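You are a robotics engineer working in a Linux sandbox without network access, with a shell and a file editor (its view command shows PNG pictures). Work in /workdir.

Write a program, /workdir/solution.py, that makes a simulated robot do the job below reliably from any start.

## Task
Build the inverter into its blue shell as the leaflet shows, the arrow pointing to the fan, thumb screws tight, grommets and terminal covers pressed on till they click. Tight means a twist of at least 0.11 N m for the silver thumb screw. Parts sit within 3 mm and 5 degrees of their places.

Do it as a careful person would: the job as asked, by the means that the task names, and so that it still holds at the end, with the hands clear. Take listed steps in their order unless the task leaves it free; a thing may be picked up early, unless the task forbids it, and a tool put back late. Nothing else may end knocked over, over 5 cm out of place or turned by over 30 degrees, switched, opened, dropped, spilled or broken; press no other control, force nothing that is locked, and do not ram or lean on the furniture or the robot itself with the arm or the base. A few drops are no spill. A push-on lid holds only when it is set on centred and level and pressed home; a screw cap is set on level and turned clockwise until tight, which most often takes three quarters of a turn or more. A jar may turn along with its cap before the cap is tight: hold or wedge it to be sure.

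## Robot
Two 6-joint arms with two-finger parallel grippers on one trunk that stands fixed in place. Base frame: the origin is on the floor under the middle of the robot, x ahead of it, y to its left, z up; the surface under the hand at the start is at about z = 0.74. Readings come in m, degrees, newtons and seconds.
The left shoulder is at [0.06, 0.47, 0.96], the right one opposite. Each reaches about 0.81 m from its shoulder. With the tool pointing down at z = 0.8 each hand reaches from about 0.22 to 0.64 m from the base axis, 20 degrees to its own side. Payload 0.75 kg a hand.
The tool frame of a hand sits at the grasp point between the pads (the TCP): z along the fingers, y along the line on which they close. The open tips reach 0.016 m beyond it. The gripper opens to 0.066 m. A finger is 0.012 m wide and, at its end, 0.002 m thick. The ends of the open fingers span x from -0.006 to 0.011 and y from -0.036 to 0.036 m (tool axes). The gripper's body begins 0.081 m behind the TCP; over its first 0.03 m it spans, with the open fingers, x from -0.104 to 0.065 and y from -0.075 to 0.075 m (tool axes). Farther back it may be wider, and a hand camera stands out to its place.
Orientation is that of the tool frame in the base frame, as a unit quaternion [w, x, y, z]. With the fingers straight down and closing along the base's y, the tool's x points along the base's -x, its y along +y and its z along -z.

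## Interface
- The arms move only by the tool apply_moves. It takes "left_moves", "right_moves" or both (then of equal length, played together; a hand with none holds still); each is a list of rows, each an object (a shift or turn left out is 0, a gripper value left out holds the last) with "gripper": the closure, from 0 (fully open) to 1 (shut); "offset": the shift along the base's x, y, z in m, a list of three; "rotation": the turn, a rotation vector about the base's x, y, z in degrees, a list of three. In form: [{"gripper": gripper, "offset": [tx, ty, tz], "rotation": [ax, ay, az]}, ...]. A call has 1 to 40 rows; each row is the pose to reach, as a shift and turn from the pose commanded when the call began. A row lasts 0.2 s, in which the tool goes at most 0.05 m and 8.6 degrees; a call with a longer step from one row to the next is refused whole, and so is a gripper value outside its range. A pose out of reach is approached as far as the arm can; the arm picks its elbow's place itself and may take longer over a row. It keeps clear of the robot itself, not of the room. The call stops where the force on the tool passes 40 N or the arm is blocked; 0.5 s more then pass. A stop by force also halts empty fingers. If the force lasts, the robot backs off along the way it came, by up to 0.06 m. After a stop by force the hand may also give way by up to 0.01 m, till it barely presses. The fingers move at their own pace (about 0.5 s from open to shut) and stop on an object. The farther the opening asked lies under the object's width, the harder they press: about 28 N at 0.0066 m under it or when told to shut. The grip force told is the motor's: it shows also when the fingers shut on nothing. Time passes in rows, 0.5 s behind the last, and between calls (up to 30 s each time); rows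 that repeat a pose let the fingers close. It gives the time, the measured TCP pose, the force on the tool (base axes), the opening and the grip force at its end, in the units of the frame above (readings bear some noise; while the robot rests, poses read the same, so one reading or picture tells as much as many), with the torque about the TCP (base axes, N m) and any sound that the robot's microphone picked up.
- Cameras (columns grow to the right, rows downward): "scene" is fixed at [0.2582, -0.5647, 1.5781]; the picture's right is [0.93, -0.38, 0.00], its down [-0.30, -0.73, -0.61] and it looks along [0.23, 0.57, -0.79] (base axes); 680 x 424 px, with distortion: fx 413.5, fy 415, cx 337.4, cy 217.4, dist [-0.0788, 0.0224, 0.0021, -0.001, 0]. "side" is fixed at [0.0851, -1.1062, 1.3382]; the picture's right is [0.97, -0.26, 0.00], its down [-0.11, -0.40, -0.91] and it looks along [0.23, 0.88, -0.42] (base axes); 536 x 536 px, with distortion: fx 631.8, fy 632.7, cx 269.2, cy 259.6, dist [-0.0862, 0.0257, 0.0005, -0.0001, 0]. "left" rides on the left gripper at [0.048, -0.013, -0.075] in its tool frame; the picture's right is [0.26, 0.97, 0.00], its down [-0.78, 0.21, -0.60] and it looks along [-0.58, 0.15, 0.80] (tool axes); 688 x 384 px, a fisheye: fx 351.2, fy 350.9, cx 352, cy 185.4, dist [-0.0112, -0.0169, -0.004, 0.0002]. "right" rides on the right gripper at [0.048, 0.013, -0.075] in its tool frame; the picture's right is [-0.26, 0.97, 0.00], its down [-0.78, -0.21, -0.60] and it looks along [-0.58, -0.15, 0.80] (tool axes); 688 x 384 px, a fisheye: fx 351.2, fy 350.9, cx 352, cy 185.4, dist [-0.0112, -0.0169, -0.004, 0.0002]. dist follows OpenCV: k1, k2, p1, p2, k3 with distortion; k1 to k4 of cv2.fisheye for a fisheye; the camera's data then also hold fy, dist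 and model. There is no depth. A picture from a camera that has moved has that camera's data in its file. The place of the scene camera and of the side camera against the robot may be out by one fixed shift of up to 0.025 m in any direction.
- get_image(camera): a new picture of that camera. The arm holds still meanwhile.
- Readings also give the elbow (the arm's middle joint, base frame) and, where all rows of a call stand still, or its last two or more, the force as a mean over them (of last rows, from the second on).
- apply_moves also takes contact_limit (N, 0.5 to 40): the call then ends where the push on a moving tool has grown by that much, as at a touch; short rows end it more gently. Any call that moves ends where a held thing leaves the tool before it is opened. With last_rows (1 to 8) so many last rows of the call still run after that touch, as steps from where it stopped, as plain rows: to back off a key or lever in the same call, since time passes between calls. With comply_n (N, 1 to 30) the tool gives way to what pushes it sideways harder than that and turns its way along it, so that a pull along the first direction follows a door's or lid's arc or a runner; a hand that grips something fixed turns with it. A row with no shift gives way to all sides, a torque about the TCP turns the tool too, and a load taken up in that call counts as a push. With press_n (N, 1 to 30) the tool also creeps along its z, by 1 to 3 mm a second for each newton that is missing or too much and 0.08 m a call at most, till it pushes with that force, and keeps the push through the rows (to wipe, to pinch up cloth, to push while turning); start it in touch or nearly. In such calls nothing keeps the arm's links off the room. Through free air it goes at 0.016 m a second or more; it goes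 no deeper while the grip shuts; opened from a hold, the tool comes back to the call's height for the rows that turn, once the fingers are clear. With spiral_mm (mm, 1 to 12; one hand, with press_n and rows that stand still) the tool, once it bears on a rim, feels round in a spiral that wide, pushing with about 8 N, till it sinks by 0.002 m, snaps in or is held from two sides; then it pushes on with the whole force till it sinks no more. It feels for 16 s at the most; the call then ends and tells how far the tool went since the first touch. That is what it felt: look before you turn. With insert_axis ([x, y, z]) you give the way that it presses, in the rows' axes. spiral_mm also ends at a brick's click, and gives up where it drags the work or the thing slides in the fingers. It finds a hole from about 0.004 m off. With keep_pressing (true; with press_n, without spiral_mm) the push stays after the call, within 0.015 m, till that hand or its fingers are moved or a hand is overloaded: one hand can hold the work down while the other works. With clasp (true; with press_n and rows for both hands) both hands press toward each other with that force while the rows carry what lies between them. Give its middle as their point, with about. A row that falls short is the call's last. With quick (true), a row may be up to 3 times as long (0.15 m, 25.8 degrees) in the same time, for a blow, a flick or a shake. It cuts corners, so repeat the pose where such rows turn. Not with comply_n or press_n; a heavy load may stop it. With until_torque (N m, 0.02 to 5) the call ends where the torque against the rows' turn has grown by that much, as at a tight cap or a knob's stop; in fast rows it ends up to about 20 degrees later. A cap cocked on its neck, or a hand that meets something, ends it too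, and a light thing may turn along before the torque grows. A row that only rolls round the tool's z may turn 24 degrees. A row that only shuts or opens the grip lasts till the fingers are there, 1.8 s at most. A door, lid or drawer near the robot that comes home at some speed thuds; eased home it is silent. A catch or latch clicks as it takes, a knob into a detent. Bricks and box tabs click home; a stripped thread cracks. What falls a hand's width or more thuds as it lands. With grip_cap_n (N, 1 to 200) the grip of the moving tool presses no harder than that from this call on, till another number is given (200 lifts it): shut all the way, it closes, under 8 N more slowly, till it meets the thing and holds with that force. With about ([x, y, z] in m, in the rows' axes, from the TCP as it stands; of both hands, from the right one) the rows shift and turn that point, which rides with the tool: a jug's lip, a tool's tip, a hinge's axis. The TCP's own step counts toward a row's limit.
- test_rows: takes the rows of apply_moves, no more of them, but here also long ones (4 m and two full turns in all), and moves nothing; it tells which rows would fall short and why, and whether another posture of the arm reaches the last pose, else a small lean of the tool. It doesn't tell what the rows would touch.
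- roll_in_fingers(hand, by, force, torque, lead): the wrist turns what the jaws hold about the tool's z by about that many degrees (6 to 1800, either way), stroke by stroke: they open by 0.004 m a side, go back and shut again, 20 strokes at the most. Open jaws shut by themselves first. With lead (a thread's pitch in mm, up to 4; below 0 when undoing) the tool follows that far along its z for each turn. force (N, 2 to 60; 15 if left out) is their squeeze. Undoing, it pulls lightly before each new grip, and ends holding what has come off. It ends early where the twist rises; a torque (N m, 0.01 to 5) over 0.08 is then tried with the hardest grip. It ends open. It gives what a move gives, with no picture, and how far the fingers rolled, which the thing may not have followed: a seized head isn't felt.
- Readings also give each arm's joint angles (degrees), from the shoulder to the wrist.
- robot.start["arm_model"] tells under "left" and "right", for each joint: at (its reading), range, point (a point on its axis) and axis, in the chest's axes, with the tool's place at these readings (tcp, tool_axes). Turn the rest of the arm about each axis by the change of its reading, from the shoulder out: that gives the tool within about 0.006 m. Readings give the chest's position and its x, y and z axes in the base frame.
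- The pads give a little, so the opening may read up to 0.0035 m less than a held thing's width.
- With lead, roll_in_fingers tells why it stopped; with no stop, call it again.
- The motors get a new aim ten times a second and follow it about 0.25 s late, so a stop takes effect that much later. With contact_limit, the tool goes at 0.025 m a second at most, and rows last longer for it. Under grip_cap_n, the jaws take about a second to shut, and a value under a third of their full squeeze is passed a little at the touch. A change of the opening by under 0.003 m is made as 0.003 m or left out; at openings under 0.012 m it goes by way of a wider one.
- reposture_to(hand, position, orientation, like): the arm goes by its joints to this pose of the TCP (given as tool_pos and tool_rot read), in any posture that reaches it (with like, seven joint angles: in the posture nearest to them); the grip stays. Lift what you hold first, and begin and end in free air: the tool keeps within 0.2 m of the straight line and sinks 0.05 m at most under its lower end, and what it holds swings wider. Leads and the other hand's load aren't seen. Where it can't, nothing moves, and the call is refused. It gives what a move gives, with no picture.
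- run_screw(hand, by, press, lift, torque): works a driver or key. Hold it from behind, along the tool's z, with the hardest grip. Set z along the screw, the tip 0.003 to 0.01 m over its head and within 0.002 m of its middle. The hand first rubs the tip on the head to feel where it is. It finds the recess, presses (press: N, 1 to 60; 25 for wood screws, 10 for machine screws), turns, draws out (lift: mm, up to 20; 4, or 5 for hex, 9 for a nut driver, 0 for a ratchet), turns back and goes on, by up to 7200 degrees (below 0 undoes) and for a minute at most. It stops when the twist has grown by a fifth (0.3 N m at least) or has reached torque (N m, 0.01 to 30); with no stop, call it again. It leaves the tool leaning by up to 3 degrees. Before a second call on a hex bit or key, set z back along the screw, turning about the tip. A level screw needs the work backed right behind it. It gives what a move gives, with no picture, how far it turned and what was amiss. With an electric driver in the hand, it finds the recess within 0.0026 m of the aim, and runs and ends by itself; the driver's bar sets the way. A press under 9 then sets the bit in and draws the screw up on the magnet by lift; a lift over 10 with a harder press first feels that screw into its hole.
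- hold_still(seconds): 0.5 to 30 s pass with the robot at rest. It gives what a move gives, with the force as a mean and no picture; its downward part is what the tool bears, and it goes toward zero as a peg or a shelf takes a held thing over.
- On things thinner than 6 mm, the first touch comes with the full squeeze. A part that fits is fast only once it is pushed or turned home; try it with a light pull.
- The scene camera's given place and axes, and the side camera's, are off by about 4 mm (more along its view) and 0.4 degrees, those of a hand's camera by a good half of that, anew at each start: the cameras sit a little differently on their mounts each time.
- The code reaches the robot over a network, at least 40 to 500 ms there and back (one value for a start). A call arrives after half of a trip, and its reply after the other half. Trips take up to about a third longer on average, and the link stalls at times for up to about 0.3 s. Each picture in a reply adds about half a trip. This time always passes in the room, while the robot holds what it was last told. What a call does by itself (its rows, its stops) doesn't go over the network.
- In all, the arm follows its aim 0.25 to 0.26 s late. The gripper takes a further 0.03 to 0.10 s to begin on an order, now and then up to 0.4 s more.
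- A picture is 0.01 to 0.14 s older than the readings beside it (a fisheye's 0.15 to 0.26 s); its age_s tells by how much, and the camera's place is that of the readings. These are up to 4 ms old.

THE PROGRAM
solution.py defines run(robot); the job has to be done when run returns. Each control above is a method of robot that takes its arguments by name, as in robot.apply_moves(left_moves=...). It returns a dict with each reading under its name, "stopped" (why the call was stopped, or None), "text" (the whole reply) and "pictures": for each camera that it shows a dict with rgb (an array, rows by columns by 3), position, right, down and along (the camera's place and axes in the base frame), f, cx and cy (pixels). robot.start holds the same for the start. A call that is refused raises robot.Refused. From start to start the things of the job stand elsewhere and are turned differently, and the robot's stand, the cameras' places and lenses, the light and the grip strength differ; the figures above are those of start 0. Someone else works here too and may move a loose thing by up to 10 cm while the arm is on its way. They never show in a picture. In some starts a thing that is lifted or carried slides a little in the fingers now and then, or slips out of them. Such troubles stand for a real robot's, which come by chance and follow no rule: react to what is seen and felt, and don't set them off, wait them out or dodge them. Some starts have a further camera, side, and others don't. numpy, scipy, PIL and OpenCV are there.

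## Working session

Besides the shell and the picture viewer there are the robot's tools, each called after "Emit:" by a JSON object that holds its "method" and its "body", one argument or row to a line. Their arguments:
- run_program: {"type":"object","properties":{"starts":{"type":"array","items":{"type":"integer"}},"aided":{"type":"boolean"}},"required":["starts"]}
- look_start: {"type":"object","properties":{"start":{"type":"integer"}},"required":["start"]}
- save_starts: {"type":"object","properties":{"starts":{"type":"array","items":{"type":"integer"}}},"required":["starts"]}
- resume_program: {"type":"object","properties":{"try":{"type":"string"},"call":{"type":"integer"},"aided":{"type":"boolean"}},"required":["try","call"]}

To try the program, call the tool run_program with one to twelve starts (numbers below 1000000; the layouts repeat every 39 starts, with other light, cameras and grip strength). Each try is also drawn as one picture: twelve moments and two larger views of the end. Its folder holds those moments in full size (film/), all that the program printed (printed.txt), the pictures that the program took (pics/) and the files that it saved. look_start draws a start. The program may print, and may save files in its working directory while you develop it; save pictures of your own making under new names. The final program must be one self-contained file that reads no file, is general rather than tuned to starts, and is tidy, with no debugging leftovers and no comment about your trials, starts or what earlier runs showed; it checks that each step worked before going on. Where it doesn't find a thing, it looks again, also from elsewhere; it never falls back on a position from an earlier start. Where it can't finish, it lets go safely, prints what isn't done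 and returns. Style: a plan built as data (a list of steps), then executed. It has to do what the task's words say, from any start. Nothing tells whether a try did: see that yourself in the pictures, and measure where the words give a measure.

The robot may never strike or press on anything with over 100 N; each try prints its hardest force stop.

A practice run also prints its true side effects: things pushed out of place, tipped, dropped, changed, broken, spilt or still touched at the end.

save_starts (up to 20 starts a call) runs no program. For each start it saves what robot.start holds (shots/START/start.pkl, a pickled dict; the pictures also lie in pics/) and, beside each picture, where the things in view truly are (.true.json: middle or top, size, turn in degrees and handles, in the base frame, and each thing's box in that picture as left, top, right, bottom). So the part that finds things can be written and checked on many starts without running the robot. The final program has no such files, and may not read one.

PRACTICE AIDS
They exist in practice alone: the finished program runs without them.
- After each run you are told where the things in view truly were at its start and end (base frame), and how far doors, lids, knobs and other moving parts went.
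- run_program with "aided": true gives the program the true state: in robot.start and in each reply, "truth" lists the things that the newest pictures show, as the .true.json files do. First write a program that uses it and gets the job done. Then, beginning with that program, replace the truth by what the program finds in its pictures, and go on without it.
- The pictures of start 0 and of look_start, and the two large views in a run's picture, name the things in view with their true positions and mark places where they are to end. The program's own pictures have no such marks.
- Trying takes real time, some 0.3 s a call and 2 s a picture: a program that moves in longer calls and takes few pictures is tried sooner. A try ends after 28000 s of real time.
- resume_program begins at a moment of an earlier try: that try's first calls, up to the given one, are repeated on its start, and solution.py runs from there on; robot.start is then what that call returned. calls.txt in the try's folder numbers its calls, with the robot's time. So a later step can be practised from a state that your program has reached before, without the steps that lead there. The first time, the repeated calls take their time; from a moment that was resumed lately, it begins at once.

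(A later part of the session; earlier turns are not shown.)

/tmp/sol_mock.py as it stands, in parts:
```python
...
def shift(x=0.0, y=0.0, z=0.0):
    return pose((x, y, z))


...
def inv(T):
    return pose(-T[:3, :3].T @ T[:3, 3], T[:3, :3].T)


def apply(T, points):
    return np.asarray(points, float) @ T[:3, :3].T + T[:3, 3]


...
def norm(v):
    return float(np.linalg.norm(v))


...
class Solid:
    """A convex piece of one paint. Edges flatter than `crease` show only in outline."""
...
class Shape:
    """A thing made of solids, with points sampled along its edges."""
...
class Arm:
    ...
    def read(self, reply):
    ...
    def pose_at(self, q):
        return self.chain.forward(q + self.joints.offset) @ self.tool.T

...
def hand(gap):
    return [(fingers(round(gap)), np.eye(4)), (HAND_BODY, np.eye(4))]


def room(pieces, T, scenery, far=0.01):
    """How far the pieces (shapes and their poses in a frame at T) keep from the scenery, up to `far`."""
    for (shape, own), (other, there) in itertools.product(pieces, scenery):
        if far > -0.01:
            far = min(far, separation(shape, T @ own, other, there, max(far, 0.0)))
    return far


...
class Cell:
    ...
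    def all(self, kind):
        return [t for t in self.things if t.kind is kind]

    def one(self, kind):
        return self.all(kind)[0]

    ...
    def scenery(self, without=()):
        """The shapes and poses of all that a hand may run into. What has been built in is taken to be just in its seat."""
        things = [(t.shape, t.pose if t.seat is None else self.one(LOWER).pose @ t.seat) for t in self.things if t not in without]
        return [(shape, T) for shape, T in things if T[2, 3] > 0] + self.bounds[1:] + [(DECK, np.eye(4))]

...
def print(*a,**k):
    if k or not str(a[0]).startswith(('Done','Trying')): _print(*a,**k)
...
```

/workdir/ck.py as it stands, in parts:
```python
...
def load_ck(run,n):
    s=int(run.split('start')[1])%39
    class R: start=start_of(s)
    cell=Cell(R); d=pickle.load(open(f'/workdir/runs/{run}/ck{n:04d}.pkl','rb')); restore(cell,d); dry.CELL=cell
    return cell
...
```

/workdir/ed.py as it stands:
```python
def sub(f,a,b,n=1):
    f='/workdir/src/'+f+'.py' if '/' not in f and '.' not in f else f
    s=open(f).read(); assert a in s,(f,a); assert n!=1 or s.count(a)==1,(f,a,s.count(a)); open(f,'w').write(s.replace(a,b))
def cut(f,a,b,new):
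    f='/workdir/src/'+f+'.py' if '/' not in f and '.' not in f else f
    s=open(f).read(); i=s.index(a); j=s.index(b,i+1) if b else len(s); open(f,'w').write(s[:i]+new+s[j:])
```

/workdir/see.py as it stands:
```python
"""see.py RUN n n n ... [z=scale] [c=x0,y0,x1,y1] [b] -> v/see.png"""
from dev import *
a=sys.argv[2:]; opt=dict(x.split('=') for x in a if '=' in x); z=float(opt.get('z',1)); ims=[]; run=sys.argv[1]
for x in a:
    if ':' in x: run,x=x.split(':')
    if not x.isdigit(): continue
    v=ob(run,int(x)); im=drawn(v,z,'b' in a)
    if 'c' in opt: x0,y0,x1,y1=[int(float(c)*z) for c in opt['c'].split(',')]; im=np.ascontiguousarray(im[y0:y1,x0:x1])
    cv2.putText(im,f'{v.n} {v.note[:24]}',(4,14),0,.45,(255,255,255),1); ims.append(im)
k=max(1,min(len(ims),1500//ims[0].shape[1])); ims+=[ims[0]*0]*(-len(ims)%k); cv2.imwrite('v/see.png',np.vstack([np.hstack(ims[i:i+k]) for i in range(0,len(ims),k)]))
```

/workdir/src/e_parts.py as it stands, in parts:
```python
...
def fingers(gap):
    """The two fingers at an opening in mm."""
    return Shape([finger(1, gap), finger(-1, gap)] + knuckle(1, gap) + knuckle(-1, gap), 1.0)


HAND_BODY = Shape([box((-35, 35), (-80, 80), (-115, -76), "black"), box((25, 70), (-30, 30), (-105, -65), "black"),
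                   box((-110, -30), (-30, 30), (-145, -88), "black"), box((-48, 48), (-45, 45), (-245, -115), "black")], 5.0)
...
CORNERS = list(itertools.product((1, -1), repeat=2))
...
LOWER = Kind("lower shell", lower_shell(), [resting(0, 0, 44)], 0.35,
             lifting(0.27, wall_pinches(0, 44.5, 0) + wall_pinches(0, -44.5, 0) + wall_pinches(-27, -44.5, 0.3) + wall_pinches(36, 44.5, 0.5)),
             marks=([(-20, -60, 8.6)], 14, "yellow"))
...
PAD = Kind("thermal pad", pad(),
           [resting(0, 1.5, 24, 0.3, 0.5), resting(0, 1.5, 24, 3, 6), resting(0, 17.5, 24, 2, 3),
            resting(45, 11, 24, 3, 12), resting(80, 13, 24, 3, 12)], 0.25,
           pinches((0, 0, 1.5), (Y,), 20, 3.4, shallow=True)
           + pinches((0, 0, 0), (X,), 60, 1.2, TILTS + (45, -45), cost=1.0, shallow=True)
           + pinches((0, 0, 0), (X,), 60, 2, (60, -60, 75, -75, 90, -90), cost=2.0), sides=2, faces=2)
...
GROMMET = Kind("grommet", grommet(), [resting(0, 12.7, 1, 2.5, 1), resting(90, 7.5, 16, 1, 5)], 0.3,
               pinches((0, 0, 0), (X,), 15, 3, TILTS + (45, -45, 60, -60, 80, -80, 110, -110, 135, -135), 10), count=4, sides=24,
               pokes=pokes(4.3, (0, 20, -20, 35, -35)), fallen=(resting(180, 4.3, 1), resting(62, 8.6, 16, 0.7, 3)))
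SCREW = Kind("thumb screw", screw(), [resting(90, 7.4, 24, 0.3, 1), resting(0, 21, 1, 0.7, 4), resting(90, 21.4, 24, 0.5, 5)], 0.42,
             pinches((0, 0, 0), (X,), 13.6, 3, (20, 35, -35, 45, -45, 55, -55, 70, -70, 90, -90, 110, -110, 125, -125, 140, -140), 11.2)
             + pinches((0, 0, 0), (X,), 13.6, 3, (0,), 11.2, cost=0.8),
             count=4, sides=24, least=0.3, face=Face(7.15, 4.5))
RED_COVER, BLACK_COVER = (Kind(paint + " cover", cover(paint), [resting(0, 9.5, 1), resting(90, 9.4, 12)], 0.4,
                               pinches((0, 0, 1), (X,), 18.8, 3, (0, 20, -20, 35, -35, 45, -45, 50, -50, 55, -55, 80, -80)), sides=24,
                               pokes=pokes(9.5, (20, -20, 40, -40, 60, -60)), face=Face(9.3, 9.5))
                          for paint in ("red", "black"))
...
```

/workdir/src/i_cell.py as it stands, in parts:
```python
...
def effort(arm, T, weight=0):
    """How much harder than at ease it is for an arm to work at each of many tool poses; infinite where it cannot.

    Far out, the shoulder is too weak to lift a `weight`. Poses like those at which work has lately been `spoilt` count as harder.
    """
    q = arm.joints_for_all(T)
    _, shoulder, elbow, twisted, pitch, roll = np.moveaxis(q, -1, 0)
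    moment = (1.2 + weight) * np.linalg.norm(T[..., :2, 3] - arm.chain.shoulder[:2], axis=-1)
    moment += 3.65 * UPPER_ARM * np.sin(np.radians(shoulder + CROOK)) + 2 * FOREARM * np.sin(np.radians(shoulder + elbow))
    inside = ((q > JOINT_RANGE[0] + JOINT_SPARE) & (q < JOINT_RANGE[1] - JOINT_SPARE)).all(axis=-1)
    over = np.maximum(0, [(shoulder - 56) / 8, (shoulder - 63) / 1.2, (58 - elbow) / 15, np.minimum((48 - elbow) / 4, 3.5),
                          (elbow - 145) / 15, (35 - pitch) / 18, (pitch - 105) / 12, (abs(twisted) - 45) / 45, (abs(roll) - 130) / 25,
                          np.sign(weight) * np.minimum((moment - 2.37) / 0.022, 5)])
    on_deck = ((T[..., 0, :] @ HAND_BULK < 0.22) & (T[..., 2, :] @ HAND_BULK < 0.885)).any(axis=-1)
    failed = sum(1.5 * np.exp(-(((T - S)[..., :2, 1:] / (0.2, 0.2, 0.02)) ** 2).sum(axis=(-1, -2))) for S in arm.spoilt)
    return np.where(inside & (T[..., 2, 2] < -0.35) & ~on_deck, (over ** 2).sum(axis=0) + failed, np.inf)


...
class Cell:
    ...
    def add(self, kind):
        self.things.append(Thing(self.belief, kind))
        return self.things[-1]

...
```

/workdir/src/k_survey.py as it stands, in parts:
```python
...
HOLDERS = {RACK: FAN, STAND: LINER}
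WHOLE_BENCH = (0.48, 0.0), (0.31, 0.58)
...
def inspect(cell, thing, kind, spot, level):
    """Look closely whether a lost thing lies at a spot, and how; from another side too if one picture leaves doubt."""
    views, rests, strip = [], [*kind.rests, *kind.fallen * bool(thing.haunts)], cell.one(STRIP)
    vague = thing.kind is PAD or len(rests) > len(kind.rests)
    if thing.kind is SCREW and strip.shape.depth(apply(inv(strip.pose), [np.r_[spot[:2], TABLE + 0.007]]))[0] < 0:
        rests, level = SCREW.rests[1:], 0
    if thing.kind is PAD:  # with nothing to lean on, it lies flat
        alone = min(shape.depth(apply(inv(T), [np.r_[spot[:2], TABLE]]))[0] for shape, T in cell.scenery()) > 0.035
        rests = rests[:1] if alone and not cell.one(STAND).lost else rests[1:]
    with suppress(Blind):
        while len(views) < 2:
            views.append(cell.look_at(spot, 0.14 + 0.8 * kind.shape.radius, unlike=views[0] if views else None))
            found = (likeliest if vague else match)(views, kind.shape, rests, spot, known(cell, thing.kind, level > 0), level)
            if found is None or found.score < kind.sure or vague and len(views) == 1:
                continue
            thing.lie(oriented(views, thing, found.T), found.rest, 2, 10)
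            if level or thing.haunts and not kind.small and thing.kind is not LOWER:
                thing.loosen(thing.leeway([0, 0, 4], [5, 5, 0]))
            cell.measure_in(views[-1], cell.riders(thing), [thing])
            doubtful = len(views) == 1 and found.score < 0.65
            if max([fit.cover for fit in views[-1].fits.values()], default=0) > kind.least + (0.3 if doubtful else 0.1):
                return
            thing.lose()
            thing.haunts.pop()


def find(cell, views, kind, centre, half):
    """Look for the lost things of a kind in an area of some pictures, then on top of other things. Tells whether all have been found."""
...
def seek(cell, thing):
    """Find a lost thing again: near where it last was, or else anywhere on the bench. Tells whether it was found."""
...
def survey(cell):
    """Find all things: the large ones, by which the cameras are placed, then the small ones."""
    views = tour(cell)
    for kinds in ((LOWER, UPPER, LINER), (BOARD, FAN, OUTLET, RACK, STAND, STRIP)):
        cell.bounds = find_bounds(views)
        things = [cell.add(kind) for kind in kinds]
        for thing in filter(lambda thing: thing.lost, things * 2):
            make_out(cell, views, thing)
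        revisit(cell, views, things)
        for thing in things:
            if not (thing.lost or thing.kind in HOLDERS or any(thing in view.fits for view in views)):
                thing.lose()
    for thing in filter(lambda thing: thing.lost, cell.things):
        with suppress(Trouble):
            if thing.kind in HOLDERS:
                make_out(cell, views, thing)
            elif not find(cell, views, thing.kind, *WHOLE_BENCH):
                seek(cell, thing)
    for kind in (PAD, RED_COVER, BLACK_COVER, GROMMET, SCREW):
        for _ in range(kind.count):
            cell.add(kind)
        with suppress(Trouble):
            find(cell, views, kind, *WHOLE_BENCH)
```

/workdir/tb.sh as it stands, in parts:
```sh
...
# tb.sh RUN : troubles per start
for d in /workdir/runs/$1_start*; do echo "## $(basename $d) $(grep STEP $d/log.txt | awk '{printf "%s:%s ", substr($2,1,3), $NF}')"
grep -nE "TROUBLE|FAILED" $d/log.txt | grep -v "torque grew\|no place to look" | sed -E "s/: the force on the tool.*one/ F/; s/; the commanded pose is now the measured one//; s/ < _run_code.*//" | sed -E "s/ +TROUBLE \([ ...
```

```bash
cd /workdir && grep -n "TROUBLE\|^STEP\|FAILED" runs/058_start263/log.txt | cut -c1-200 | head -20; n=$(grep -n "TROUBLE" runs/058_start263/log.txt | sed -n 1p | cut -d: -f1); grep -n "stopped" runs/058_start263/log.txt | head -3 | cut -c1-250
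```

```text
38:   TROUBLE ('the circuit board has been moved',) @ observe < look_at < inspect < find < survey < run
297:STEP grommet 739
309:   TROUBLE ('the left hand was stopped in row 6 (left hand): the force on the tool passed its limit at 40 N (the readings are from after the stop); the commanded pose is now the measured one',) @ 
338:STEP liner 843
369:STEP circuit board 908
406:   TROUBLE ('the left hand was stopped in row 10 (left hand): the held thing left the tool; the commanded pose is now the measured one',) @ play < steer < go < travel < approach < insert < set_in 
440:STEP thermal pad 1049
463:STEP fan end 1126
504:STEP outlet end 1230
521:   TROUBLE ('the right hand was stopped in row 7 (right hand): the held thing left the tool; the commanded pose is now the measured one',) @ play < steer < go < travel < approach < insert < put_do
549:   TROUBLE ('the left hand was stopped in row 4 (left hand): the force on the tool passed its limit at 40 N (the readings are from after the stop); the commanded pose is now the measured one',) @ 
551:   TROUBLE ('the left hand was stopped in row 4 (left hand): the force on the tool passed its limit at 40 N (the readings are from after the stop); the commanded pose is now the measured one',) @ 
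629:STEP upper shell 1531
687:   TROUBLE ('the left hand was stopped in row 13 (left hand): the torque grew by the amount asked; the commanded pose is now the measured one',) @ play < wind < tighten < carry_out < run < <module
774:   TROUBLE ('the left hand was stopped in row 14 (left hand): the torque grew by the amount asked; the commanded pose is now the measured one',) @ play < wind < tighten < carry_out < run < <module
787:   TROUBLE ('the fingers did not shut on the thumb screw as they should',) @ close_in < pick < shift_part < set_aside < stand_case < carry_out
805:   TROUBLE ('the left hand was stopped in row 5 (left hand): the force on the tool passed its limit at 47 N (the readings are from after the stop); the commanded pose is now the measured one',) @ 
814:   TROUBLE ('the left hand was stopped in row 6 (left hand): the force on the tool passed its limit at 57 N (the readings are from after the stop); the commanded pose is now the measured one',) @ 
823:   TROUBLE ('the left hand was stopped in row 5 (left hand): the force on the tool passed its limit at 55 N (the readings are from after the stop); the commanded pose is now the measured one',) @ 
832:   TROUBLE ('the left hand was stopped in row 5 (left hand): the force on the tool passed its limit at 50 N (the readings are from after the stop); the commanded pose is now the measured one',) @ 
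308:   !! 759.2 stopped in row 6 (left hand): the force on the tool passed its limit at 40 N (the readings are from after the stop); the commanded pose is now the measured one
309:   TROUBLE ('the left hand was stopped in row 6 (left hand): the force on the tool passed its limit at 40 N (the readings are from after the stop); the commanded pose is now the measured one',) @ play < steer < go < travel < approach < insert < p
405:   !! 981.6 stopped in row 10 (left hand): the held thing left the tool; the commanded pose is now the measured one
```

```bash
cd /workdir && sed -n '299,312p;543,553p;776,816p' runs/058_start263/log.txt | cut -c1-210 | sed 's/the force on the tool passed its limit//; s/(the readings.*//'
```

```text
== t=739 c=400 cpu=107 plan
== t=739 c=400 cpu=108 take low[526. 125. 770.] y-44 t0 left tilt -15 w 3 q [ 31.7  51.6  65.3   5.2  47.4 -14.3]
 o116 l low:0.69/0.2 rack:0.64/0.3 gro3:0.76/0.3 | up:0.19(133)
 o117 l low:0.62/0.4 rack:0.77/0.6 fan:0.47/0.5 gro3:0.73/0.4 | 
 s n=3 left=0.43 [-0.4 -0.4 -0.   0.1 -0.1 -0.1]
  shut 3.2 [-0.6 -0.   0.1  0.3 -0.2  0.1] low[526. 125. 770.] y-44 t0 true[525. 118. 769.] y-44.0 t0
 o118 l low:0.95/3.1 rack:0.81/0.7 fan:0.34/0.7 gro0:0.80/5.7 | 
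  inhand 3.2 [ 0.1  1.3 -3.2  3.4 -1.  -0.1]
== t=757 c=411 cpu=110 bring low to bench [510. 100. 740.] q [ 40.3  45.9  76.6 -12.1  46.2  63.9]
   !! 759.2 stopped in row 6 (left hand):  at 40 N 
   TROUBLE ('the left hand was stopped in row 6 (left hand):  at 40 N 
 o119 l low:0.86/1.6 board:0.86/1.0 liner:0.75/1.7 scr0:0.50/0.7 gro0:0.81/9.5 gro3:0.86/7.2 | stand:0.00(77) scr1:0.17(131)
 o120 l low:0.98/0.1 board:0.76/0.5 liner:0.76/0.5 scr0:0.47/0.4 gro0:0.77/0.1 gro3:0.86/0.1 | stand:0.00(78) scr1:0.20(111)
 s n=0 left=0.93 [-0.4  1.8  3.2  0.2  0.4 -0. ]
 s n=1 left=0.67 [-0.4 -0.5  0.5 -0.2  0.  -0. ]
  shut 41.6 [-0.3 -0.6  1.  -0.4 -0.1 -0.1] up[ 352. -152.  763.] y90 t0 true[ 347. -156.  761.] y-91.0 t0
 o204 l up:0.96/0.3 scr2:0.56/0.1 | 
  inhand 41.6 [-1.  -0.  -0.4  0.2  0.8  0.2]
== t=1302 c=718 cpu=174 bring up to seat [505.7 108.8 770.1] q [ 49.1  44.8  72.4 -32.2  53.2 -98.1]
   !! 1303.7 stopped in row 4 (left hand):  at 40 N 
   TROUBLE ('the left hand was stopped in row 4 (left hand):  at 40 N 
   !! 1306.1 stopped in row 4 (left hand):  at 40 N 
   TROUBLE ('the left hand was stopped in row 4 (left hand):  at 40 N 
== t=1306 c=721 cpu=174 put back up [-1.  -0.  -0.4  0.2  0.8  0.2]
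== t=1306 c=721 cpu=174 bring up to bench [375. 400. 740.] q [ -5.8  20.7 128.3  45.4  42.9  47.8]
 o282 l low:0.71/2.5 strip:0.42/3.2 scr0:0.67/2.9 scr2:0.83/3.6 gro0:0.75/2.4 | rack:0.20(20) fan:0.29(149) scr1:0.26(112) gro1:0.38(21)
 s n=2 left=0.59 [ 0.3 -0.1  0.2 -0.7 -0.4  0.3]
  head [-0.9 -0.6 -0.8] TRUEOFF[-0.3  0.6  1.6] y-18 t0
   !! 2020.0 fingers rolled: 5.0 | strokes: 2 | stopped: the twist at the wrist rose to the torque asked for
  bears True
CHECKPOINT 1124 2026.2
== t=2026 c=1124 cpu=224 plan
== t=2026 c=1124 cpu=225 take scr1[408. 218. 747.] y94 t90 left tilt -110 w 13.6 q [ 42.5  30.  113.2 -33.   25.5  75.4]
 o283 l scr1:0.43/1.2 low:0.67/3.9 strip:0.56/1.4 scr3:0.57/1.2 | scr0:0.36(44) gro2:0.05(92)
 o284 l scr1:0.32/0.3 low:0.70/1.6 scr3:0.46/0.3 | strip:0.32(47) scr0:0.27(41) gro2:0.07(70)
 s n=0 left=0.37 [ 0.1 -0.  -0.3  0.  -0.1  0. ]
   TROUBLE ('the fingers did not shut on the thumb screw as they should',) @ close_in < pick < shift_part < set_aside < stand_case < carry_out
 o285 l low:0.84/5.9 strip:0.67/0.3 fan:0.84/5.9 scr0:1.00/5.9 scr2:1.00/5.9 gro0:0.85/5.8 gro1:0.99/5.9 gro3:0.85/5.7 | 
  located low[503. 118. 776.] y8 t0 -> low[498. 122. 777.] y7 t0 true[497. 116. 769.] y7.0 t0
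== t=2050 c=1136 cpu=229 seek scr1
 o286 l low:0.77/0.5 strip:0.67/0.4 scr0:1.00/0.5 scr3:0.62/0.6 gro2:0.89/0.6 | stand:0.35(133)
  search thumb screw 0.92/180@0.389,0.188
== t=2055 c=1138 cpu=230 inspect thumb screw [384.7 193.  747.4] -0.0
 o287 l low:0.42/0.6 strip:0.61/0.6 gro2:0.96/0.6 | 
  match thumb screw 0.94
  fit [0.79] []
  -> scr1[384. 192. 747.] y58 t91 true[384. 188. 747.] y58.0 t90
  sought scr1[384. 192. 747.] y58 t91 true[384. 188. 747.] y58.0 t90
CHECKPOINT 1140 2058.2
== t=2058 c=1140 cpu=231 plan
== t=2058 c=1140 cpu=232 take scr1[384. 192. 747.] y58 t91 left tilt -90 w 13.6 q [40.9 35.5 98.5  1.  45.5  9.2]
 o288 l scr1:0.68/0.5 low:0.52/1.3 strip:0.78/0.5 stand:0.52/0.6 | fan:0.08(26) gro2:0.12(98)
 o289 l scr1:0.69/0.4 low:0.42/0.5 strip:0.78/0.6 stand:0.42/0.4 | gro2:0.10(92)
   !! 2071.4 stopped in row 5 (left hand):  at 47 N 
   TROUBLE ('the left hand was stopped in row 5 (left hand):  at 47 N 
 o290 l low:0.90/1.3 strip:0.55/1.3 fan:0.88/1.6 scr0:1.00/1.5 scr3:0.46/0.7 gro0:0.59/1.1 gro1:0.63/1.5 gro2:0.74/1.4 gro3:0.79/1.0 | scr1:0.26(148)
  located low[499. 120. 776.] y8 t0 -> low[499. 121. 777.] y8 t0 true[497. 115. 769.] y7.0 t0
CHECKPOINT 1149 2079.7
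== t=2080 c=1149 cpu=236 plan
== t=2080 c=1149 cpu=236 take scr1[384. 193. 747.] y58 t90 left tilt -90 w 13.6 q [40.8 35.4 98.4  0.8 45.7  8.6]
 o291 l scr1:0.76/0.7 low:0.53/1.1 strip:0.75/0.9 stand:0.52/0.7 fan:0.44/1.0 | gro2:0.17(96)
 o292 l scr1:0.74/0.3 low:0.45/2.0 strip:0.63/0.3 stand:0.49/0.7 | fan:0.20(15) gro2:0.05(94)
   !! 2092.1 stopped in row 6 (left hand):  at 57 N 
   TROUBLE ('the left hand was stopped in row 6 (left hand):  at 57 N 
 o293 l low:0.88/2.8 strip:0.53/1.3 fan:0.88/1.1 scr0:1.00/1.4 scr3:0.47/1.2 gro0:0.82/3.8 gro1:0.75/2.0 gro2:0.79/2.0 gro3:0.80/3.8 | scr1:0.34(148)
  located low[499. 118. 777.] y7 t0 -> low[499. 120. 777.] y7 t0 true[497. 115. 769.] y7.0 t0
```

```bash
cd /workdir && cat > t11.py <<'E'
from ck import *
import dev,dry
cell=load_ck('058_start263',1140)
scr=cell.all(SCREW)[1]; arm=cell.arms[0]
q=np.array([40.9,35.5,98.5,1.,45.5,9.2]); T=arm.pose_at(q)
print(T, scr.middle)
sc=[(s,P) for s,P in cell.scenery([scr])]
def fing(side,gap,bx,by):
    c=[(9,0,16),(-0.9,0,16),(9,1.8,16),(-0.9,1.8,16),(20,4.9,-40),(-19.7,4.9,-40),(21.6,by,-40),(bx,by,-40)]
    return Solid([(x,side*(gap/2+y),z) for x,y,z in c],'black',crease=179)
for short in (0,.005,.01,.015,.02,.04):
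    P=T@shift(z=-short)
    print(short,'now %.1f'%(room([(fingers(25),np.eye(4))],P,sc,.03)*1e3),'body %.1f'%(room([(HAND_BODY,np.eye(4))],P,sc,.03)*1e3),[ '%.1f'%(room([(Shape([fing(1,25,bx,by),fing(-1,25,bx,by)],1.),np.eye(4))],P,sc,.03)*1e3) for bx,by in((-5,21),(-12,21),(-19.7,21),(-19.7,25))])
for t in cell.things:
    if not t.lost:
        r=room(hand(25),T,[(t.shape,t.pose)],.04)
        if r<.04: print(t.name,r, apply(inv(T),t.middle))
c=cell.one(LOWER)
print(apply(inv(T),apply(c.pose,np.array([(a*.118,b*.046,.061) for a,b in CORNERS])))*1e3)
print(apply(inv(T),apply(c.pose,np.array([(a*.095,b*.072,.0085) for a,b in CORNERS])))*1e3)
E
python t11.py; python see.py 058_start263 288 289 290 292 z=1
```

```text
[[-0.85  0.53 -0.01  0.39]
 [ 0.53  0.85  0.    0.19]
 [ 0.01 -0.   -1.    0.76]
 [ 0.    0.    0.    1.  ]] [0.38 0.19 0.75]
0 now 0.1 body 22.2 ['0.9', '-0.5', '-1.3', '-1.3']
0.005 now 1.7 body 26.9 ['2.2', '0.2', '-1.9', '-3.5']
0.01 now 2.8 body 30.0 ['3.2', '1.4', '-3.6', '-3.7']
0.015 now 5.1 body 30.0 ['5.2', '1.5', '-2.8', '-3.7']
0.02 now 5.6 body 30.0 ['6.4', '3.4', '-1.5', '-2.5']
0.04 now 11.3 body 30.0 ['11.3', '7.8', '5.1', '4.0']
lower shell 0.001424807519651669 [-0.12 -0.   -0.02]
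upper shell 0.0014248075196517003 [-0.12 -0.   -0.03]
liner 0.024242282870233195 [-0.12  0.    0.01]
circuit board 0.018076650808012337 [-0.12 -0.   -0.01]
fan end 0.005007571185500867 [-0.03 -0.07 -0.01]
strip 0.0009117145664245662 [-0.01 -0.07  0.01]
thermal pad 0.019631312707676384 [-0.09  0.01 -0.04]
grommet 0.01647877997669262 [-0.03  0.    0.01]
thumb screw 5.528461770695596e-05 [-0.02 -0.04 -0.04]
thumb screw 0.0052928217721827 [ 0.01 -0.    0.01]
thumb screw 0.025264468510498295 [-0.07 -0.09 -0.04]
[[-185.78  110.01  -42.76]
 [-243.85   38.65  -43.42]
 [  -2.75  -38.97  -41.51]
 [ -60.82 -110.32  -42.17]]
[[-151.98  115.54   10.04]
 [-242.87    3.86    9.02]
 [  -4.62   -4.4    11.05]
 [ -95.52 -116.08   10.02]]
```

View /workdir/v/see.png

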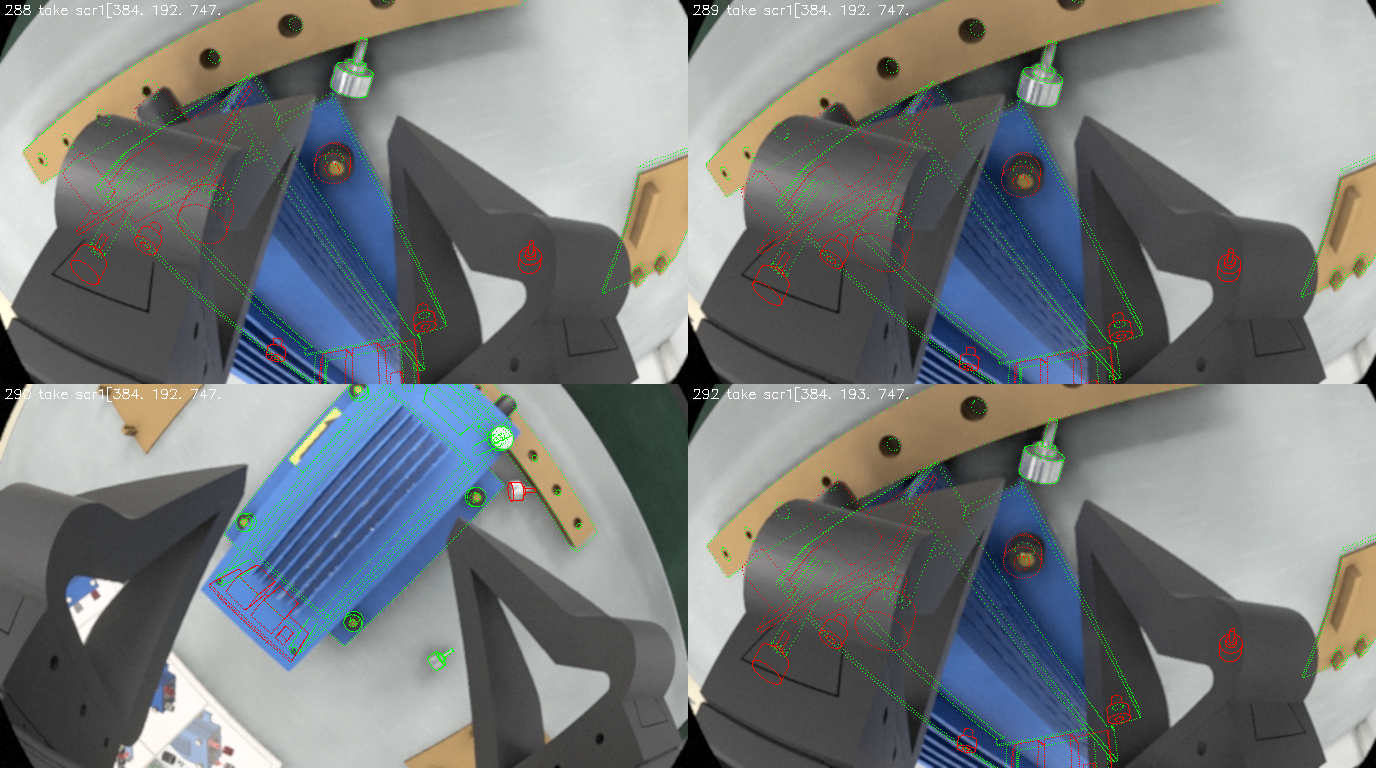

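```bash
cd /workdir && python - <<'E'
from ed import *
sub('src/i_cell.py',"Poses like those at which work has lately been `spoilt` count as harder.","Poses like those at which work has lately been `spoilt` count as harder,\n    and from the third time on as impossible.")
sub('src/i_cell.py',"& ~on_deck, (over","& ~on_deck & (failed < 4), (over")
sub('src/k_survey.py','''            if found is None or found.score < kind.sure or vague and len(views) == 1:
''','''            if found and found.rest.lying and kind.fallen and not vague:
                rests, vague = [*rests, *kind.fallen], True
            if found is None or found.score < kind.sure or vague and len(views) == 1:
''')
sub('src/k_survey.py','''            if max([fit.cover for fit in views[-1].fits.values()], default=0) > kind.least + (0.3 if doubtful else 0.1):
''','''            taken = any(t.kind.small and t is not thing and norm(t.middle - thing.middle) < 0.008 for t in cell.things)
            if not taken and max([fit.cover for fit in views[-1].fits.values()], default=0) > kind.least + (0.3 if doubtful else 0.1):
''')
cut('src/k_survey.py',"    for thing in filter(lambda thing: thing.lost, cell.things):\n        with suppress(Trouble):\n            if thing.kind in HOLDERS:",None,"""XX""") if False else None
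s=open('src/k_survey.py').read()
a=s.index("    for kind in (PAD, RED_COVER")
s=s[:a]+'''    for kind in (PAD, RED_COVER, BLACK_COVER, GROMMET, SCREW):
        for _ in range(kind.count):
            cell.add(kind)
        for _ in range(3):
            with suppress(Trouble):
                for thing in [t for t in cell.things if t.lost and t.haunts and t.kind not in HOLDERS]:
                    seek(cell, thing)
                find(cell, views, kind, *WHOLE_BENCH)
                break
'''
open('src/k_survey.py','w').write(s)
E
grep -n "pad" runs/05[3-8]_*/log.txt | grep "result pad\|FINAL pad" | grep TRUEOFF | awk -F: '{print $1}' | uniq >/dev/null
for d in runs/058_* runs/055_* runs/053_*; do echo "$(basename $d) $(grep 'result pad' $d/log.txt | grep TRUEOFF | tail -1 | cut -c18-100) | $(grep 'FINAL \(pad\|board\)' $d/log.txt | sed 's/FINAL //; s/TRUEOFF//' | tr '\n' ' ')"; done
```

```text
058_start235  [ 1.1  0.8  0.4  0.   0.1 -0.8] TRUEOFF[-1.3 -0.8  1.8] y-1 t0 | board [0.  0.  0.3] y0 t0 pad [-0.9 -0.9  1.8] y0 t0 
058_start238  [0.3 1.5 0.  0.1 0.2 0.3] TRUEOFF[-0.6 -1.6  1.8] y0 t0 | board [-1.2 -0.7  0.3] y1 t0 pad [-2.  -2.2  1.8] y1 t0 
058_start239  [ 1.4  0.7  0.4 -0.1  0.1 -0.2] TRUEOFF[-3.2 -0.6  1.8] y1 t0 | board [0.  0.  0.3] y0 t0 pad [-2.8 -1.   1.8] y0 t0 
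058_start241  [ 1.5 -1.3  1.   0.2  0.1 -0.2] TRUEOFF[ 1.8 -1.5  1.8] y0 t180 | board [0.  0.  0.3] y0 t0 pad [ 0.9 -0.8  1.8] y-1 t180 
058_start244  [-1.1 -0.4  0.9 -0.4  0.1 -0.1] TRUEOFF[-1.5 -0.4  1.8] y1 t0 | board [0.  0.  0.3] y0 t0 pad [-0.5 -0.6  1.8] y0 t0 
058_start248  [ 1.6 -1.   0.2  0.3 -0.1  0. ] TRUEOFF[ 1.2 -0.1  1.8] y0 t180 | board [0.5 0.9 0.3] y0 t0 pad [2.3 0.1 1.8] y0 t180 
058_start251  [ 0.6  2.1  0.2 -0.2 -0.1  0.1] TRUEOFF[-0.4  1.4  1.8] y-1 t0 | board [0.1 1.  0.3] y0 t0 pad [0.7 2.4 1.8] y-1 t0 
058_start254  [ 0.2 -0.3  0.3  0.6  0.2 -0.2] TRUEOFF[-0.1 -0.3  1.8] y-1 t0 | board [-1.  -0.1  0.3] y0 t0 pad [-1.1 -0.3  1.8] y0 t0 
058_start257  [-0.1 -0.9 -0.2  0.   0.  -0.1] TRUEOFF[0.3 0.4 1.8] y-1 t180 | board [ 1.  -0.2  0.3] y0 t0 pad [ 0.1 -0.1  1.8] y0 t180 
058_start259  [-0.1  1.2 -0.   0.3 -0.1 -0.2] TRUEOFF[-0.  -1.   1.8] y0 t0 | board [ 1.  -0.2  0.3] y0 t0 pad [ 1.1 -1.3  1.8] y-1 t0 
058_start263  [ 0.5  1.1 -0.2  0.9  0.   0.1] TRUEOFF[ 0.4 -0.7  1.8] y0 t0 | board [ 1.  -0.1  0.3] y0 t0 pad [ 0.4 -0.9  1.8] y0 t0 
058_start271  [-0.5  1.   0.2  1.6  0.1 -0.1] TRUEOFF[-0.5  0.6  1.8] y-1 t180 | board [0.  0.  0.3] y0 t0 pad [-0.9  0.8  1.8] y-1 t180 
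055_start196  | 
055_start198  | 
055_start201  | 
055_start203  | 
055_start206  | 
055_start208  | 
055_start213  | 
055_start215  | 
055_start219  | 
055_start222  | 
053_start172  [-0.3  0.4  0.6  0.1  0.1  2.1] TRUEOFF[ 1.1 -1.9  4.8] y0 t3 | board [-0.6 -1.9  2.3] y0 t3 pad [ 2.  -2.8  5.8] y2 t2 
053_start174  [ 0.3  1.7 -0.  -0.1 -0.1 -0.3] TRUEOFF[1.1 1.7 1.8] y0 t0 | board [0.3 1.  0.3] y0 t0 pad [0.6 1.3 1.8] y0 t0 
053_start175  [-0.5  0.8  0.7  0.4 -0.2 -0.4] TRUEOFF[0.3 1.8 1.8] y-1 t3 | board [-0.9  1.8  2.3] y0 t3 pad [0.3 1.8 1.8] y-1 t3 
053_start176  [ 1.8 -0.6  0.3 -0.   0.3 -2.3] TRUEOFF[-1.4  0.9  1.8] y-2 t0 | board [-1.   0.3  0.3] y1 t0 pad [-1.7 -0.1  1.8] y-1 t0 
053_start178  [-0.6  0.7  0.1 -0.  -0.1 -0. ] TRUEOFF[0.5 0.3 1.8] y0 t0 | board [0.  0.  0.3] y0 t0 pad [ 0.6 -0.7  1.8] y0 t0 
053_start180  [ 0.4  0.8  0.2  0.3 -0.   0.2] TRUEOFF[-0.5 -0.2  1.8] y0 t180 | board [0.  0.  0.3] y0 t0 pad [ 0.5 -1.2  1.8] y0 t180 
053_start184  [-0.3 -0.8  0.5  0.4  0.1  0.2] TRUEOFF[-0.1 -0.1  1.8] y0 t0 | 
053_start186  [-1.6 -1.6 -0.4  0.2  0.1  0.3] TRUEOFF[2.6 1.3 1.8] y0 t0 | board [-0.3 -1.   0.3] y0 t0 pad [1.2 0.1 1.8] y0 t0 
053_start188  [-0.   1.5  0.  -0.3  0.2  0.3] TRUEOFF[ 0.4 -1.2  1.8] y0 t0 | board [-1.   0.2  0.3] y-1 t0 pad [ 0.2 -1.7  1.8] y0 t0 
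053_start189  [ 1.8 -1.5  0.2  0.2  0.   0.4] TRUEOFF[ 0.4 -1.2  1.8] y0 t0 | board [0.  0.  0.3] y0 t0 pad [ 0.6 -1.3  1.8] y0 t0 
053_start191  [ 0.6 -0.8  0.   0.2 -0.2  1. ] TRUEOFF[ 0.1 -1.1  1.8] y1 t0 | board [-0.9  1.1  0.3] y0 t0 pad [-0.3 -1.4  1.8] y1 t0 
053_start194  [-1.2 -2.3  0.   0.5 -0.1 -0.2] TRUEOFF[1.1 0.9 1.8] y0 t0 | board [-1.   0.1  0.3] y0 t0 pad [0.6 1.4 1.8] y-1 t0 
```

```bash
cd /workdir && for s in 239 238 248 251 241 235; do n=$(grep -n "bring pad to seat" runs/058_start$s/log.txt | tail -1 | cut -d: -f1); echo "--$s"; sed -n "$((n-7)),$((n+12))p" runs/058_start$s/log.txt | awk '/^STEP/{exit}1' | grep -v "^CHECK\| s n=" | sed -E 's/ (scr|gro|strip|rack|stand|fan|out|up|red|blk|liner)[0-9]?:[0-9.]+(\/[0-9.]+|\([0-9]+\))//g' | cut -c1-150; grep -A3 "review pad" runs/058_start$s/log.txt | grep result; done
```

```text
--239
== t=1019 c=514 cpu=137 take pad[349. 252. 741.] y60 t0 left tilt -30 w 20 q [ 51.9  33.2 112.  -36.   54.4 132.4]
 o151 l pad:0.96/0.9 | 
 o152 l pad:0.87/0.2 | 
  shut 18.7 [-1.7 -2.2  0.4 -0.1 -0.2 -0.3] pad[348. 252. 741.] y60 t0 true[344. 256. 742.] y-120.0 t0
 o153 l pad:0.94/0.7 | 
  inhand 18.7 [-1.8 -0.  -0.8  0.2  0.3 -0.1]
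== t=1037 c=524 cpu=137 bring pad to seat [414.4 -57.2 796.3] q [ 52.4  48.5  66.7  15.6  38.9 -35.5]
 o154 l pad:0.86/1.2 low:0.57/4.5 board:0.56/4.5 | 
 o155 l pad:0.97/0.1 low:0.86/0.7 board:0.25/0.7 | 
 o156 l pad:0.92/0.0 low:0.83/0.1 board:0.31/0.0 | 
  entered 0.0 [1.4 0.4 0.2 0.  0.  0.1] F [-2.3  3.1 -1.2] gap 18.7
 o157 l pad:0.94/0.0 low:0.89/0.3 board:0.30/0.3 | 
  sunk True [ 1.3  0.2  0.1 -0.1 -0.   0.1] F [-2.3  3.1 -1.2] gap 18.7
 o158 l pad:0.86/0.8 low:0.75/0.6 board:0.60/0.6 | 
  result pad True [ 1.6  0.1  0.3 -0.   0.1  0.5] TRUEOFF[-2.4  0.8  1.8] y0 t0
  result pad True [ 1.4  0.7  0.4 -0.1  0.1 -0.2] TRUEOFF[-3.2 -0.6  1.8] y1 t0
--238
== t=1193 c=592 cpu=155 take pad[610. 396. 757.] y-90 t8 left tilt -15 w 20 q [  1.9  47.6  73.   20.2  51.9 -97.6]
 o180 l pad:0.88/1.0 | 
 o181 l pad:0.89/0.2 | 
  shut 18.6 [-0.3 -0.2  0.7  0.3 -0.1 -0.1] pad[610. 396. 757.] y-90 t8 true[610. 395. 758.] y-90.0 t0
 o182 l pad:0.80/0.2 | 
  inhand 18.6 [-0.3 -0.  -0.9  0.3 -0.2  0.1]
== t=1218 c=605 cpu=156 bring pad to seat [433.4  20.3 796.8] q [ 46.3  48.6  62.2  13.6  58.3 -44.3]
 o183 l pad:0.76/0.1 low:0.86/0.8 board:0.66/0.8 | 
 o184 l pad:0.71/0.1 low:0.84/0.2 board:0.46/0.2 | 
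 o185 l pad:0.68/0.1 low:0.83/0.2 board:0.44/0.2 |
  entered 0.0 [ 0.9  1.4  0.6  0.3 -0.3  0.1] F [ 4.  -4.9 -0.4] gap 18.6
 o186 l pad:0.78/1.1 low:0.85/0.3 board:0.45/0.3 |
  sunk True [ 1.7  1.6 -0.5  0.4 -0.9  0.1] F [ 4.  -4.9 -0.4] gap 18.6
 o187 l pad:0.96/0.8 low:0.81/0.5 board:0.48/0.5 | 
  result pad True [ 0.8  1.6 -0.4 -0.   0.2  0.3] TRUEOFF[-0.6 -1.6  1.8] y0 t0
  result pad True [0.3 1.5 0.  0.1 0.2 0.3] TRUEOFF[-0.6 -1.6  1.8] y0 t0
--248
== t=2061 c=882 cpu=267 take pad[ 409. -107.  797.] y-65 t1 right tilt 0 w 20 q [ 49.4  39.9  78.5  -5.   58.  -67.5]
 o254 r pad:0.97/3.8 low:0.64/2.2 board:0.29/2.2 | 
 o255 r pad:0.81/0.7 low:0.63/0.4 | board:0.20(510)
  shut 18.9 [ 0.1 -0.3  1.  -0.4 -0.  -0.3] pad[ 409. -109.  797.] y116 t1 true[ 412. -106.  797.] y-63.0 t180
 o256 r pad:0.68/0.2 low:0.74/0.5 board:0.30/0.5 | 
  inhand 18.9 [-0.  -0.  -1.1  0.1  0.1 -0.1]
== t=2086 c=893 cpu=269 bring pad to seat [ 410.9 -109.4  796.6] q [ 48.9  39.6  79.1  -5.1  57.7 -68.3]
 o257 r pad:0.64/0.1 low:0.73/0.2 board:0.28/0.2 | 
 o258 r pad:0.62/0.1 low:0.73/0.1 | board:0.18(357)
 o259 r pad:0.71/0.0 low:0.78/0.1 | board:0.25(355)
  entered 0.0 [ 0.5 -0.9  0.5 -0.2 -0.2  0. ] F [-4.9 -5.4 -1.1] gap 18.9
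 o260 r pad:0.72/0.3 low:0.80/0.1 | board:0.22(352)
  sunk True [ 0.6 -0.9  0.1 -0.2 -0.7  0.1] F [-4.9 -5.4 -1.1] gap 18.9
 o261 r pad:0.91/0.6 low:0.72/0.2 | board:0.22(561)
  result pad True [ 1.3 -0.8  0.1  0.1 -0.1 -0.1] TRUEOFF[ 1.2 -0.1  1.8] y0 t180
  result pad True [-1.6 -1.2  0.4 -0.3 -0.  -0.2] TRUEOFF[0.8 1.2 1.8] y0 t180
  result pad True [-2.9 -1.3  0.5  0.3 -0.  -0.1] TRUEOFF[0.8 1.2 1.8] y0 t180
  result pad True [ 1.6 -1.   0.2  0.3 -0.1  0. ] TRUEOFF[ 1.2 -0.1  1.8] y0 t180
--251
== t=2431 c=1258 cpu=313 take pad[426. 224. 741.] y151 t1 left tilt 30 w 20 q [33.2 58.  60.2  0.  91.3  4.5]
 o419 l pad:0.99/1.2 |
 o420 l pad:0.97/0.4 | 
  shut 18.6 [ 0.1 -0.3  2.9 -0.2  0.   0.1] pad[426. 224. 742.] y-29 t1 true[429. 228. 742.] y-29.0 t0
 o421 l pad:0.91/0.8 |
  inhand 18.6 [-1.4 -0.1 -1.7 -0.1 -0.6  0.2]
== t=2456 c=1274 cpu=314 bring pad to seat [472.1 -48.8 796.8] q [ 45.1  58.1  48.4  23.3  52.4 127.1]
 o422 l pad:0.85/0.3 low:0.91/0.9 board:0.42/0.9 | 
 o423 l pad:0.75/0.1 low:0.83/0.2 board:0.34/0.2 | 
 o424 l pad:0.75/0.0 low:0.90/0.1 board:0.32/0.1 | 
  entered 0.0 [-0.3  0.7 -0.   0.9 -0.7 -0.4] F [ 3.5 -2.1 -1.6] gap 18.6
 o425 l pad:0.73/0.1 low:0.90/0.2 board:0.33/0.2 | 
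  sunk True [-0.1  0.8 -0.1  0.9 -0.6 -0.4] F [ 3.5 -2.1 -1.6] gap 18.6
 o426 l pad:0.59/0.7 low:0.84/0.2 board:0.31/0.2 | 
  result pad True [ 0.5  1.5 -0.2 -0.1 -0.  -0.7] TRUEOFF[-0.4  1.4  1.8] y0 t0
  result pad True [ 0.6  2.1  0.2 -0.2 -0.1  0.1] TRUEOFF[-0.4  1.4  1.8] y-1 t0
--241
== t=1182 c=581 cpu=129 take pad[ 397. -102.  796.] y-53 t0 right tilt 0 w 20 q [ 47.8  39.8  78.4  -0.   61.4 -77.1]
 o154 r pad:0.85/0.5 low:0.75/0.2 board:0.29/0.2 |
 o155 r pad:0.56/0.7 low:0.74/0.5 board:0.27/0.5 |
  shut 18.9 [-0.5  0.6  2.2  0.2 -0.1  0.1] pad[ 397. -102.  796.] y127 t0 true[ 402. -102.  797.] y127.0 t180
 o156 r pad:0.83/0.7 low:0.81/0.1 board:0.44/0.1 | 
  inhand 18.9 [ 0.2  0.1 -2.1 -0.2  0.4 -0.1]
== t=1202 c=591 cpu=132 bring pad to seat [395.7 -99.6 796.4] q [ 47.9  39.8  77.9   0.2  61.8 -77.4]
 o157 r pad:0.85/0.0 low:0.81/0.2 board:0.58/0.2 | 
 o158 r pad:0.74/0.0 low:0.81/0.3 board:0.46/0.2 | 
 o159 r pad:0.73/0.0 low:0.76/0.1 board:0.51/0.1 | 
  entered 0.0 [ 1.1 -0.5  1.2  0.4 -0.2 -0.3] F [ 2.2  1.9 -1.1] gap 18.9
 o160 r pad:0.77/0.0 low:0.76/0.1 board:0.53/0.1 | 
  sunk True [ 1.1 -0.5  1.3  0.4 -0.2 -0.3] F [ 2.2  1.9 -1.1] gap 18.9
 o161 r pad:0.98/0.6 low:0.72/0.3 board:0.49/0.3 | 
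  result pad True [ 0.9 -1.1  0.1  0.1 -0.2 -0.3] TRUEOFF[ 1.5 -0.1  1.8] y0 t180
  result pad True [ 1.5 -1.3  1.   0.2  0.1 -0.2] TRUEOFF[ 1.8 -1.5  1.8] y0 t180
--235
== t=777 c=406 cpu=116 take pad[425. 225. 741.] y150 t0 left tilt 0 w 20 q [32.8 36.5 97.4  4.3 44.6  4.2]
 o116 l pad:0.95/1.8 low:0.61/0.8 board:0.37/0.7 | 
 o117 l pad:0.95/0.1 low:0.51/0.1 board:0.45/0.2 | 
  shut 18.9 [-0.7  0.   0.8  0.3 -0.1  0.1] pad[425. 225. 741.] y-30 t0 true[427. 221. 742.] y-31.0 t0
 o118 l pad:0.98/0.3 low:0.60/0.5 board:0.41/0.5 |
  inhand 18.9 [-0.5 -0.1 -0.8  0.1 -0.4 -0.1]
== t=796 c=419 cpu=117 bring pad to seat [352.8  10.7 796.7] q [ 56.8  49.   60.2   3.9  69.6 -16.2]
 o119 l pad:0.93/0.2 low:0.82/1.3 board:0.67/1.4 | 
 o120 l pad:0.89/1.6 low:0.79/0.8 board:0.32/0.8 | 
 o121 l pad:0.85/0.3 low:0.79/0.7 board:0.46/0.7 | 
  entered 0.0 [ 0.4  0.7  1.4 -0.   1.3 -0.2] F [-5.9  8.5 -0.4] gap 18.9
 o122 l pad:0.91/0.1 low:0.81/0.4 board:0.55/0.5 | 
  sunk True [ 0.7  1.   1.4 -0.1  0.9 -0.3] F [-5.9  8.5 -0.4] gap 18.9
 o123 l pad:0.88/0.7 low:0.76/0.3 board:0.62/0.3 |
  result pad True [ 1.   0.9  0.2 -0.   0.  -0.6] TRUEOFF[-1.3 -0.8  1.8] y-1 t0
  result pad True [ 0.9  0.5  0.3 -0.1  0.1 -0.5] TRUEOFF[-1.3 -0.8  1.8] y-1 t0
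  result pad True [ 1.1  0.8  0.4  0.   0.1 -0.8] TRUEOFF[-1.3 -0.8  1.8] y-1 t0
```

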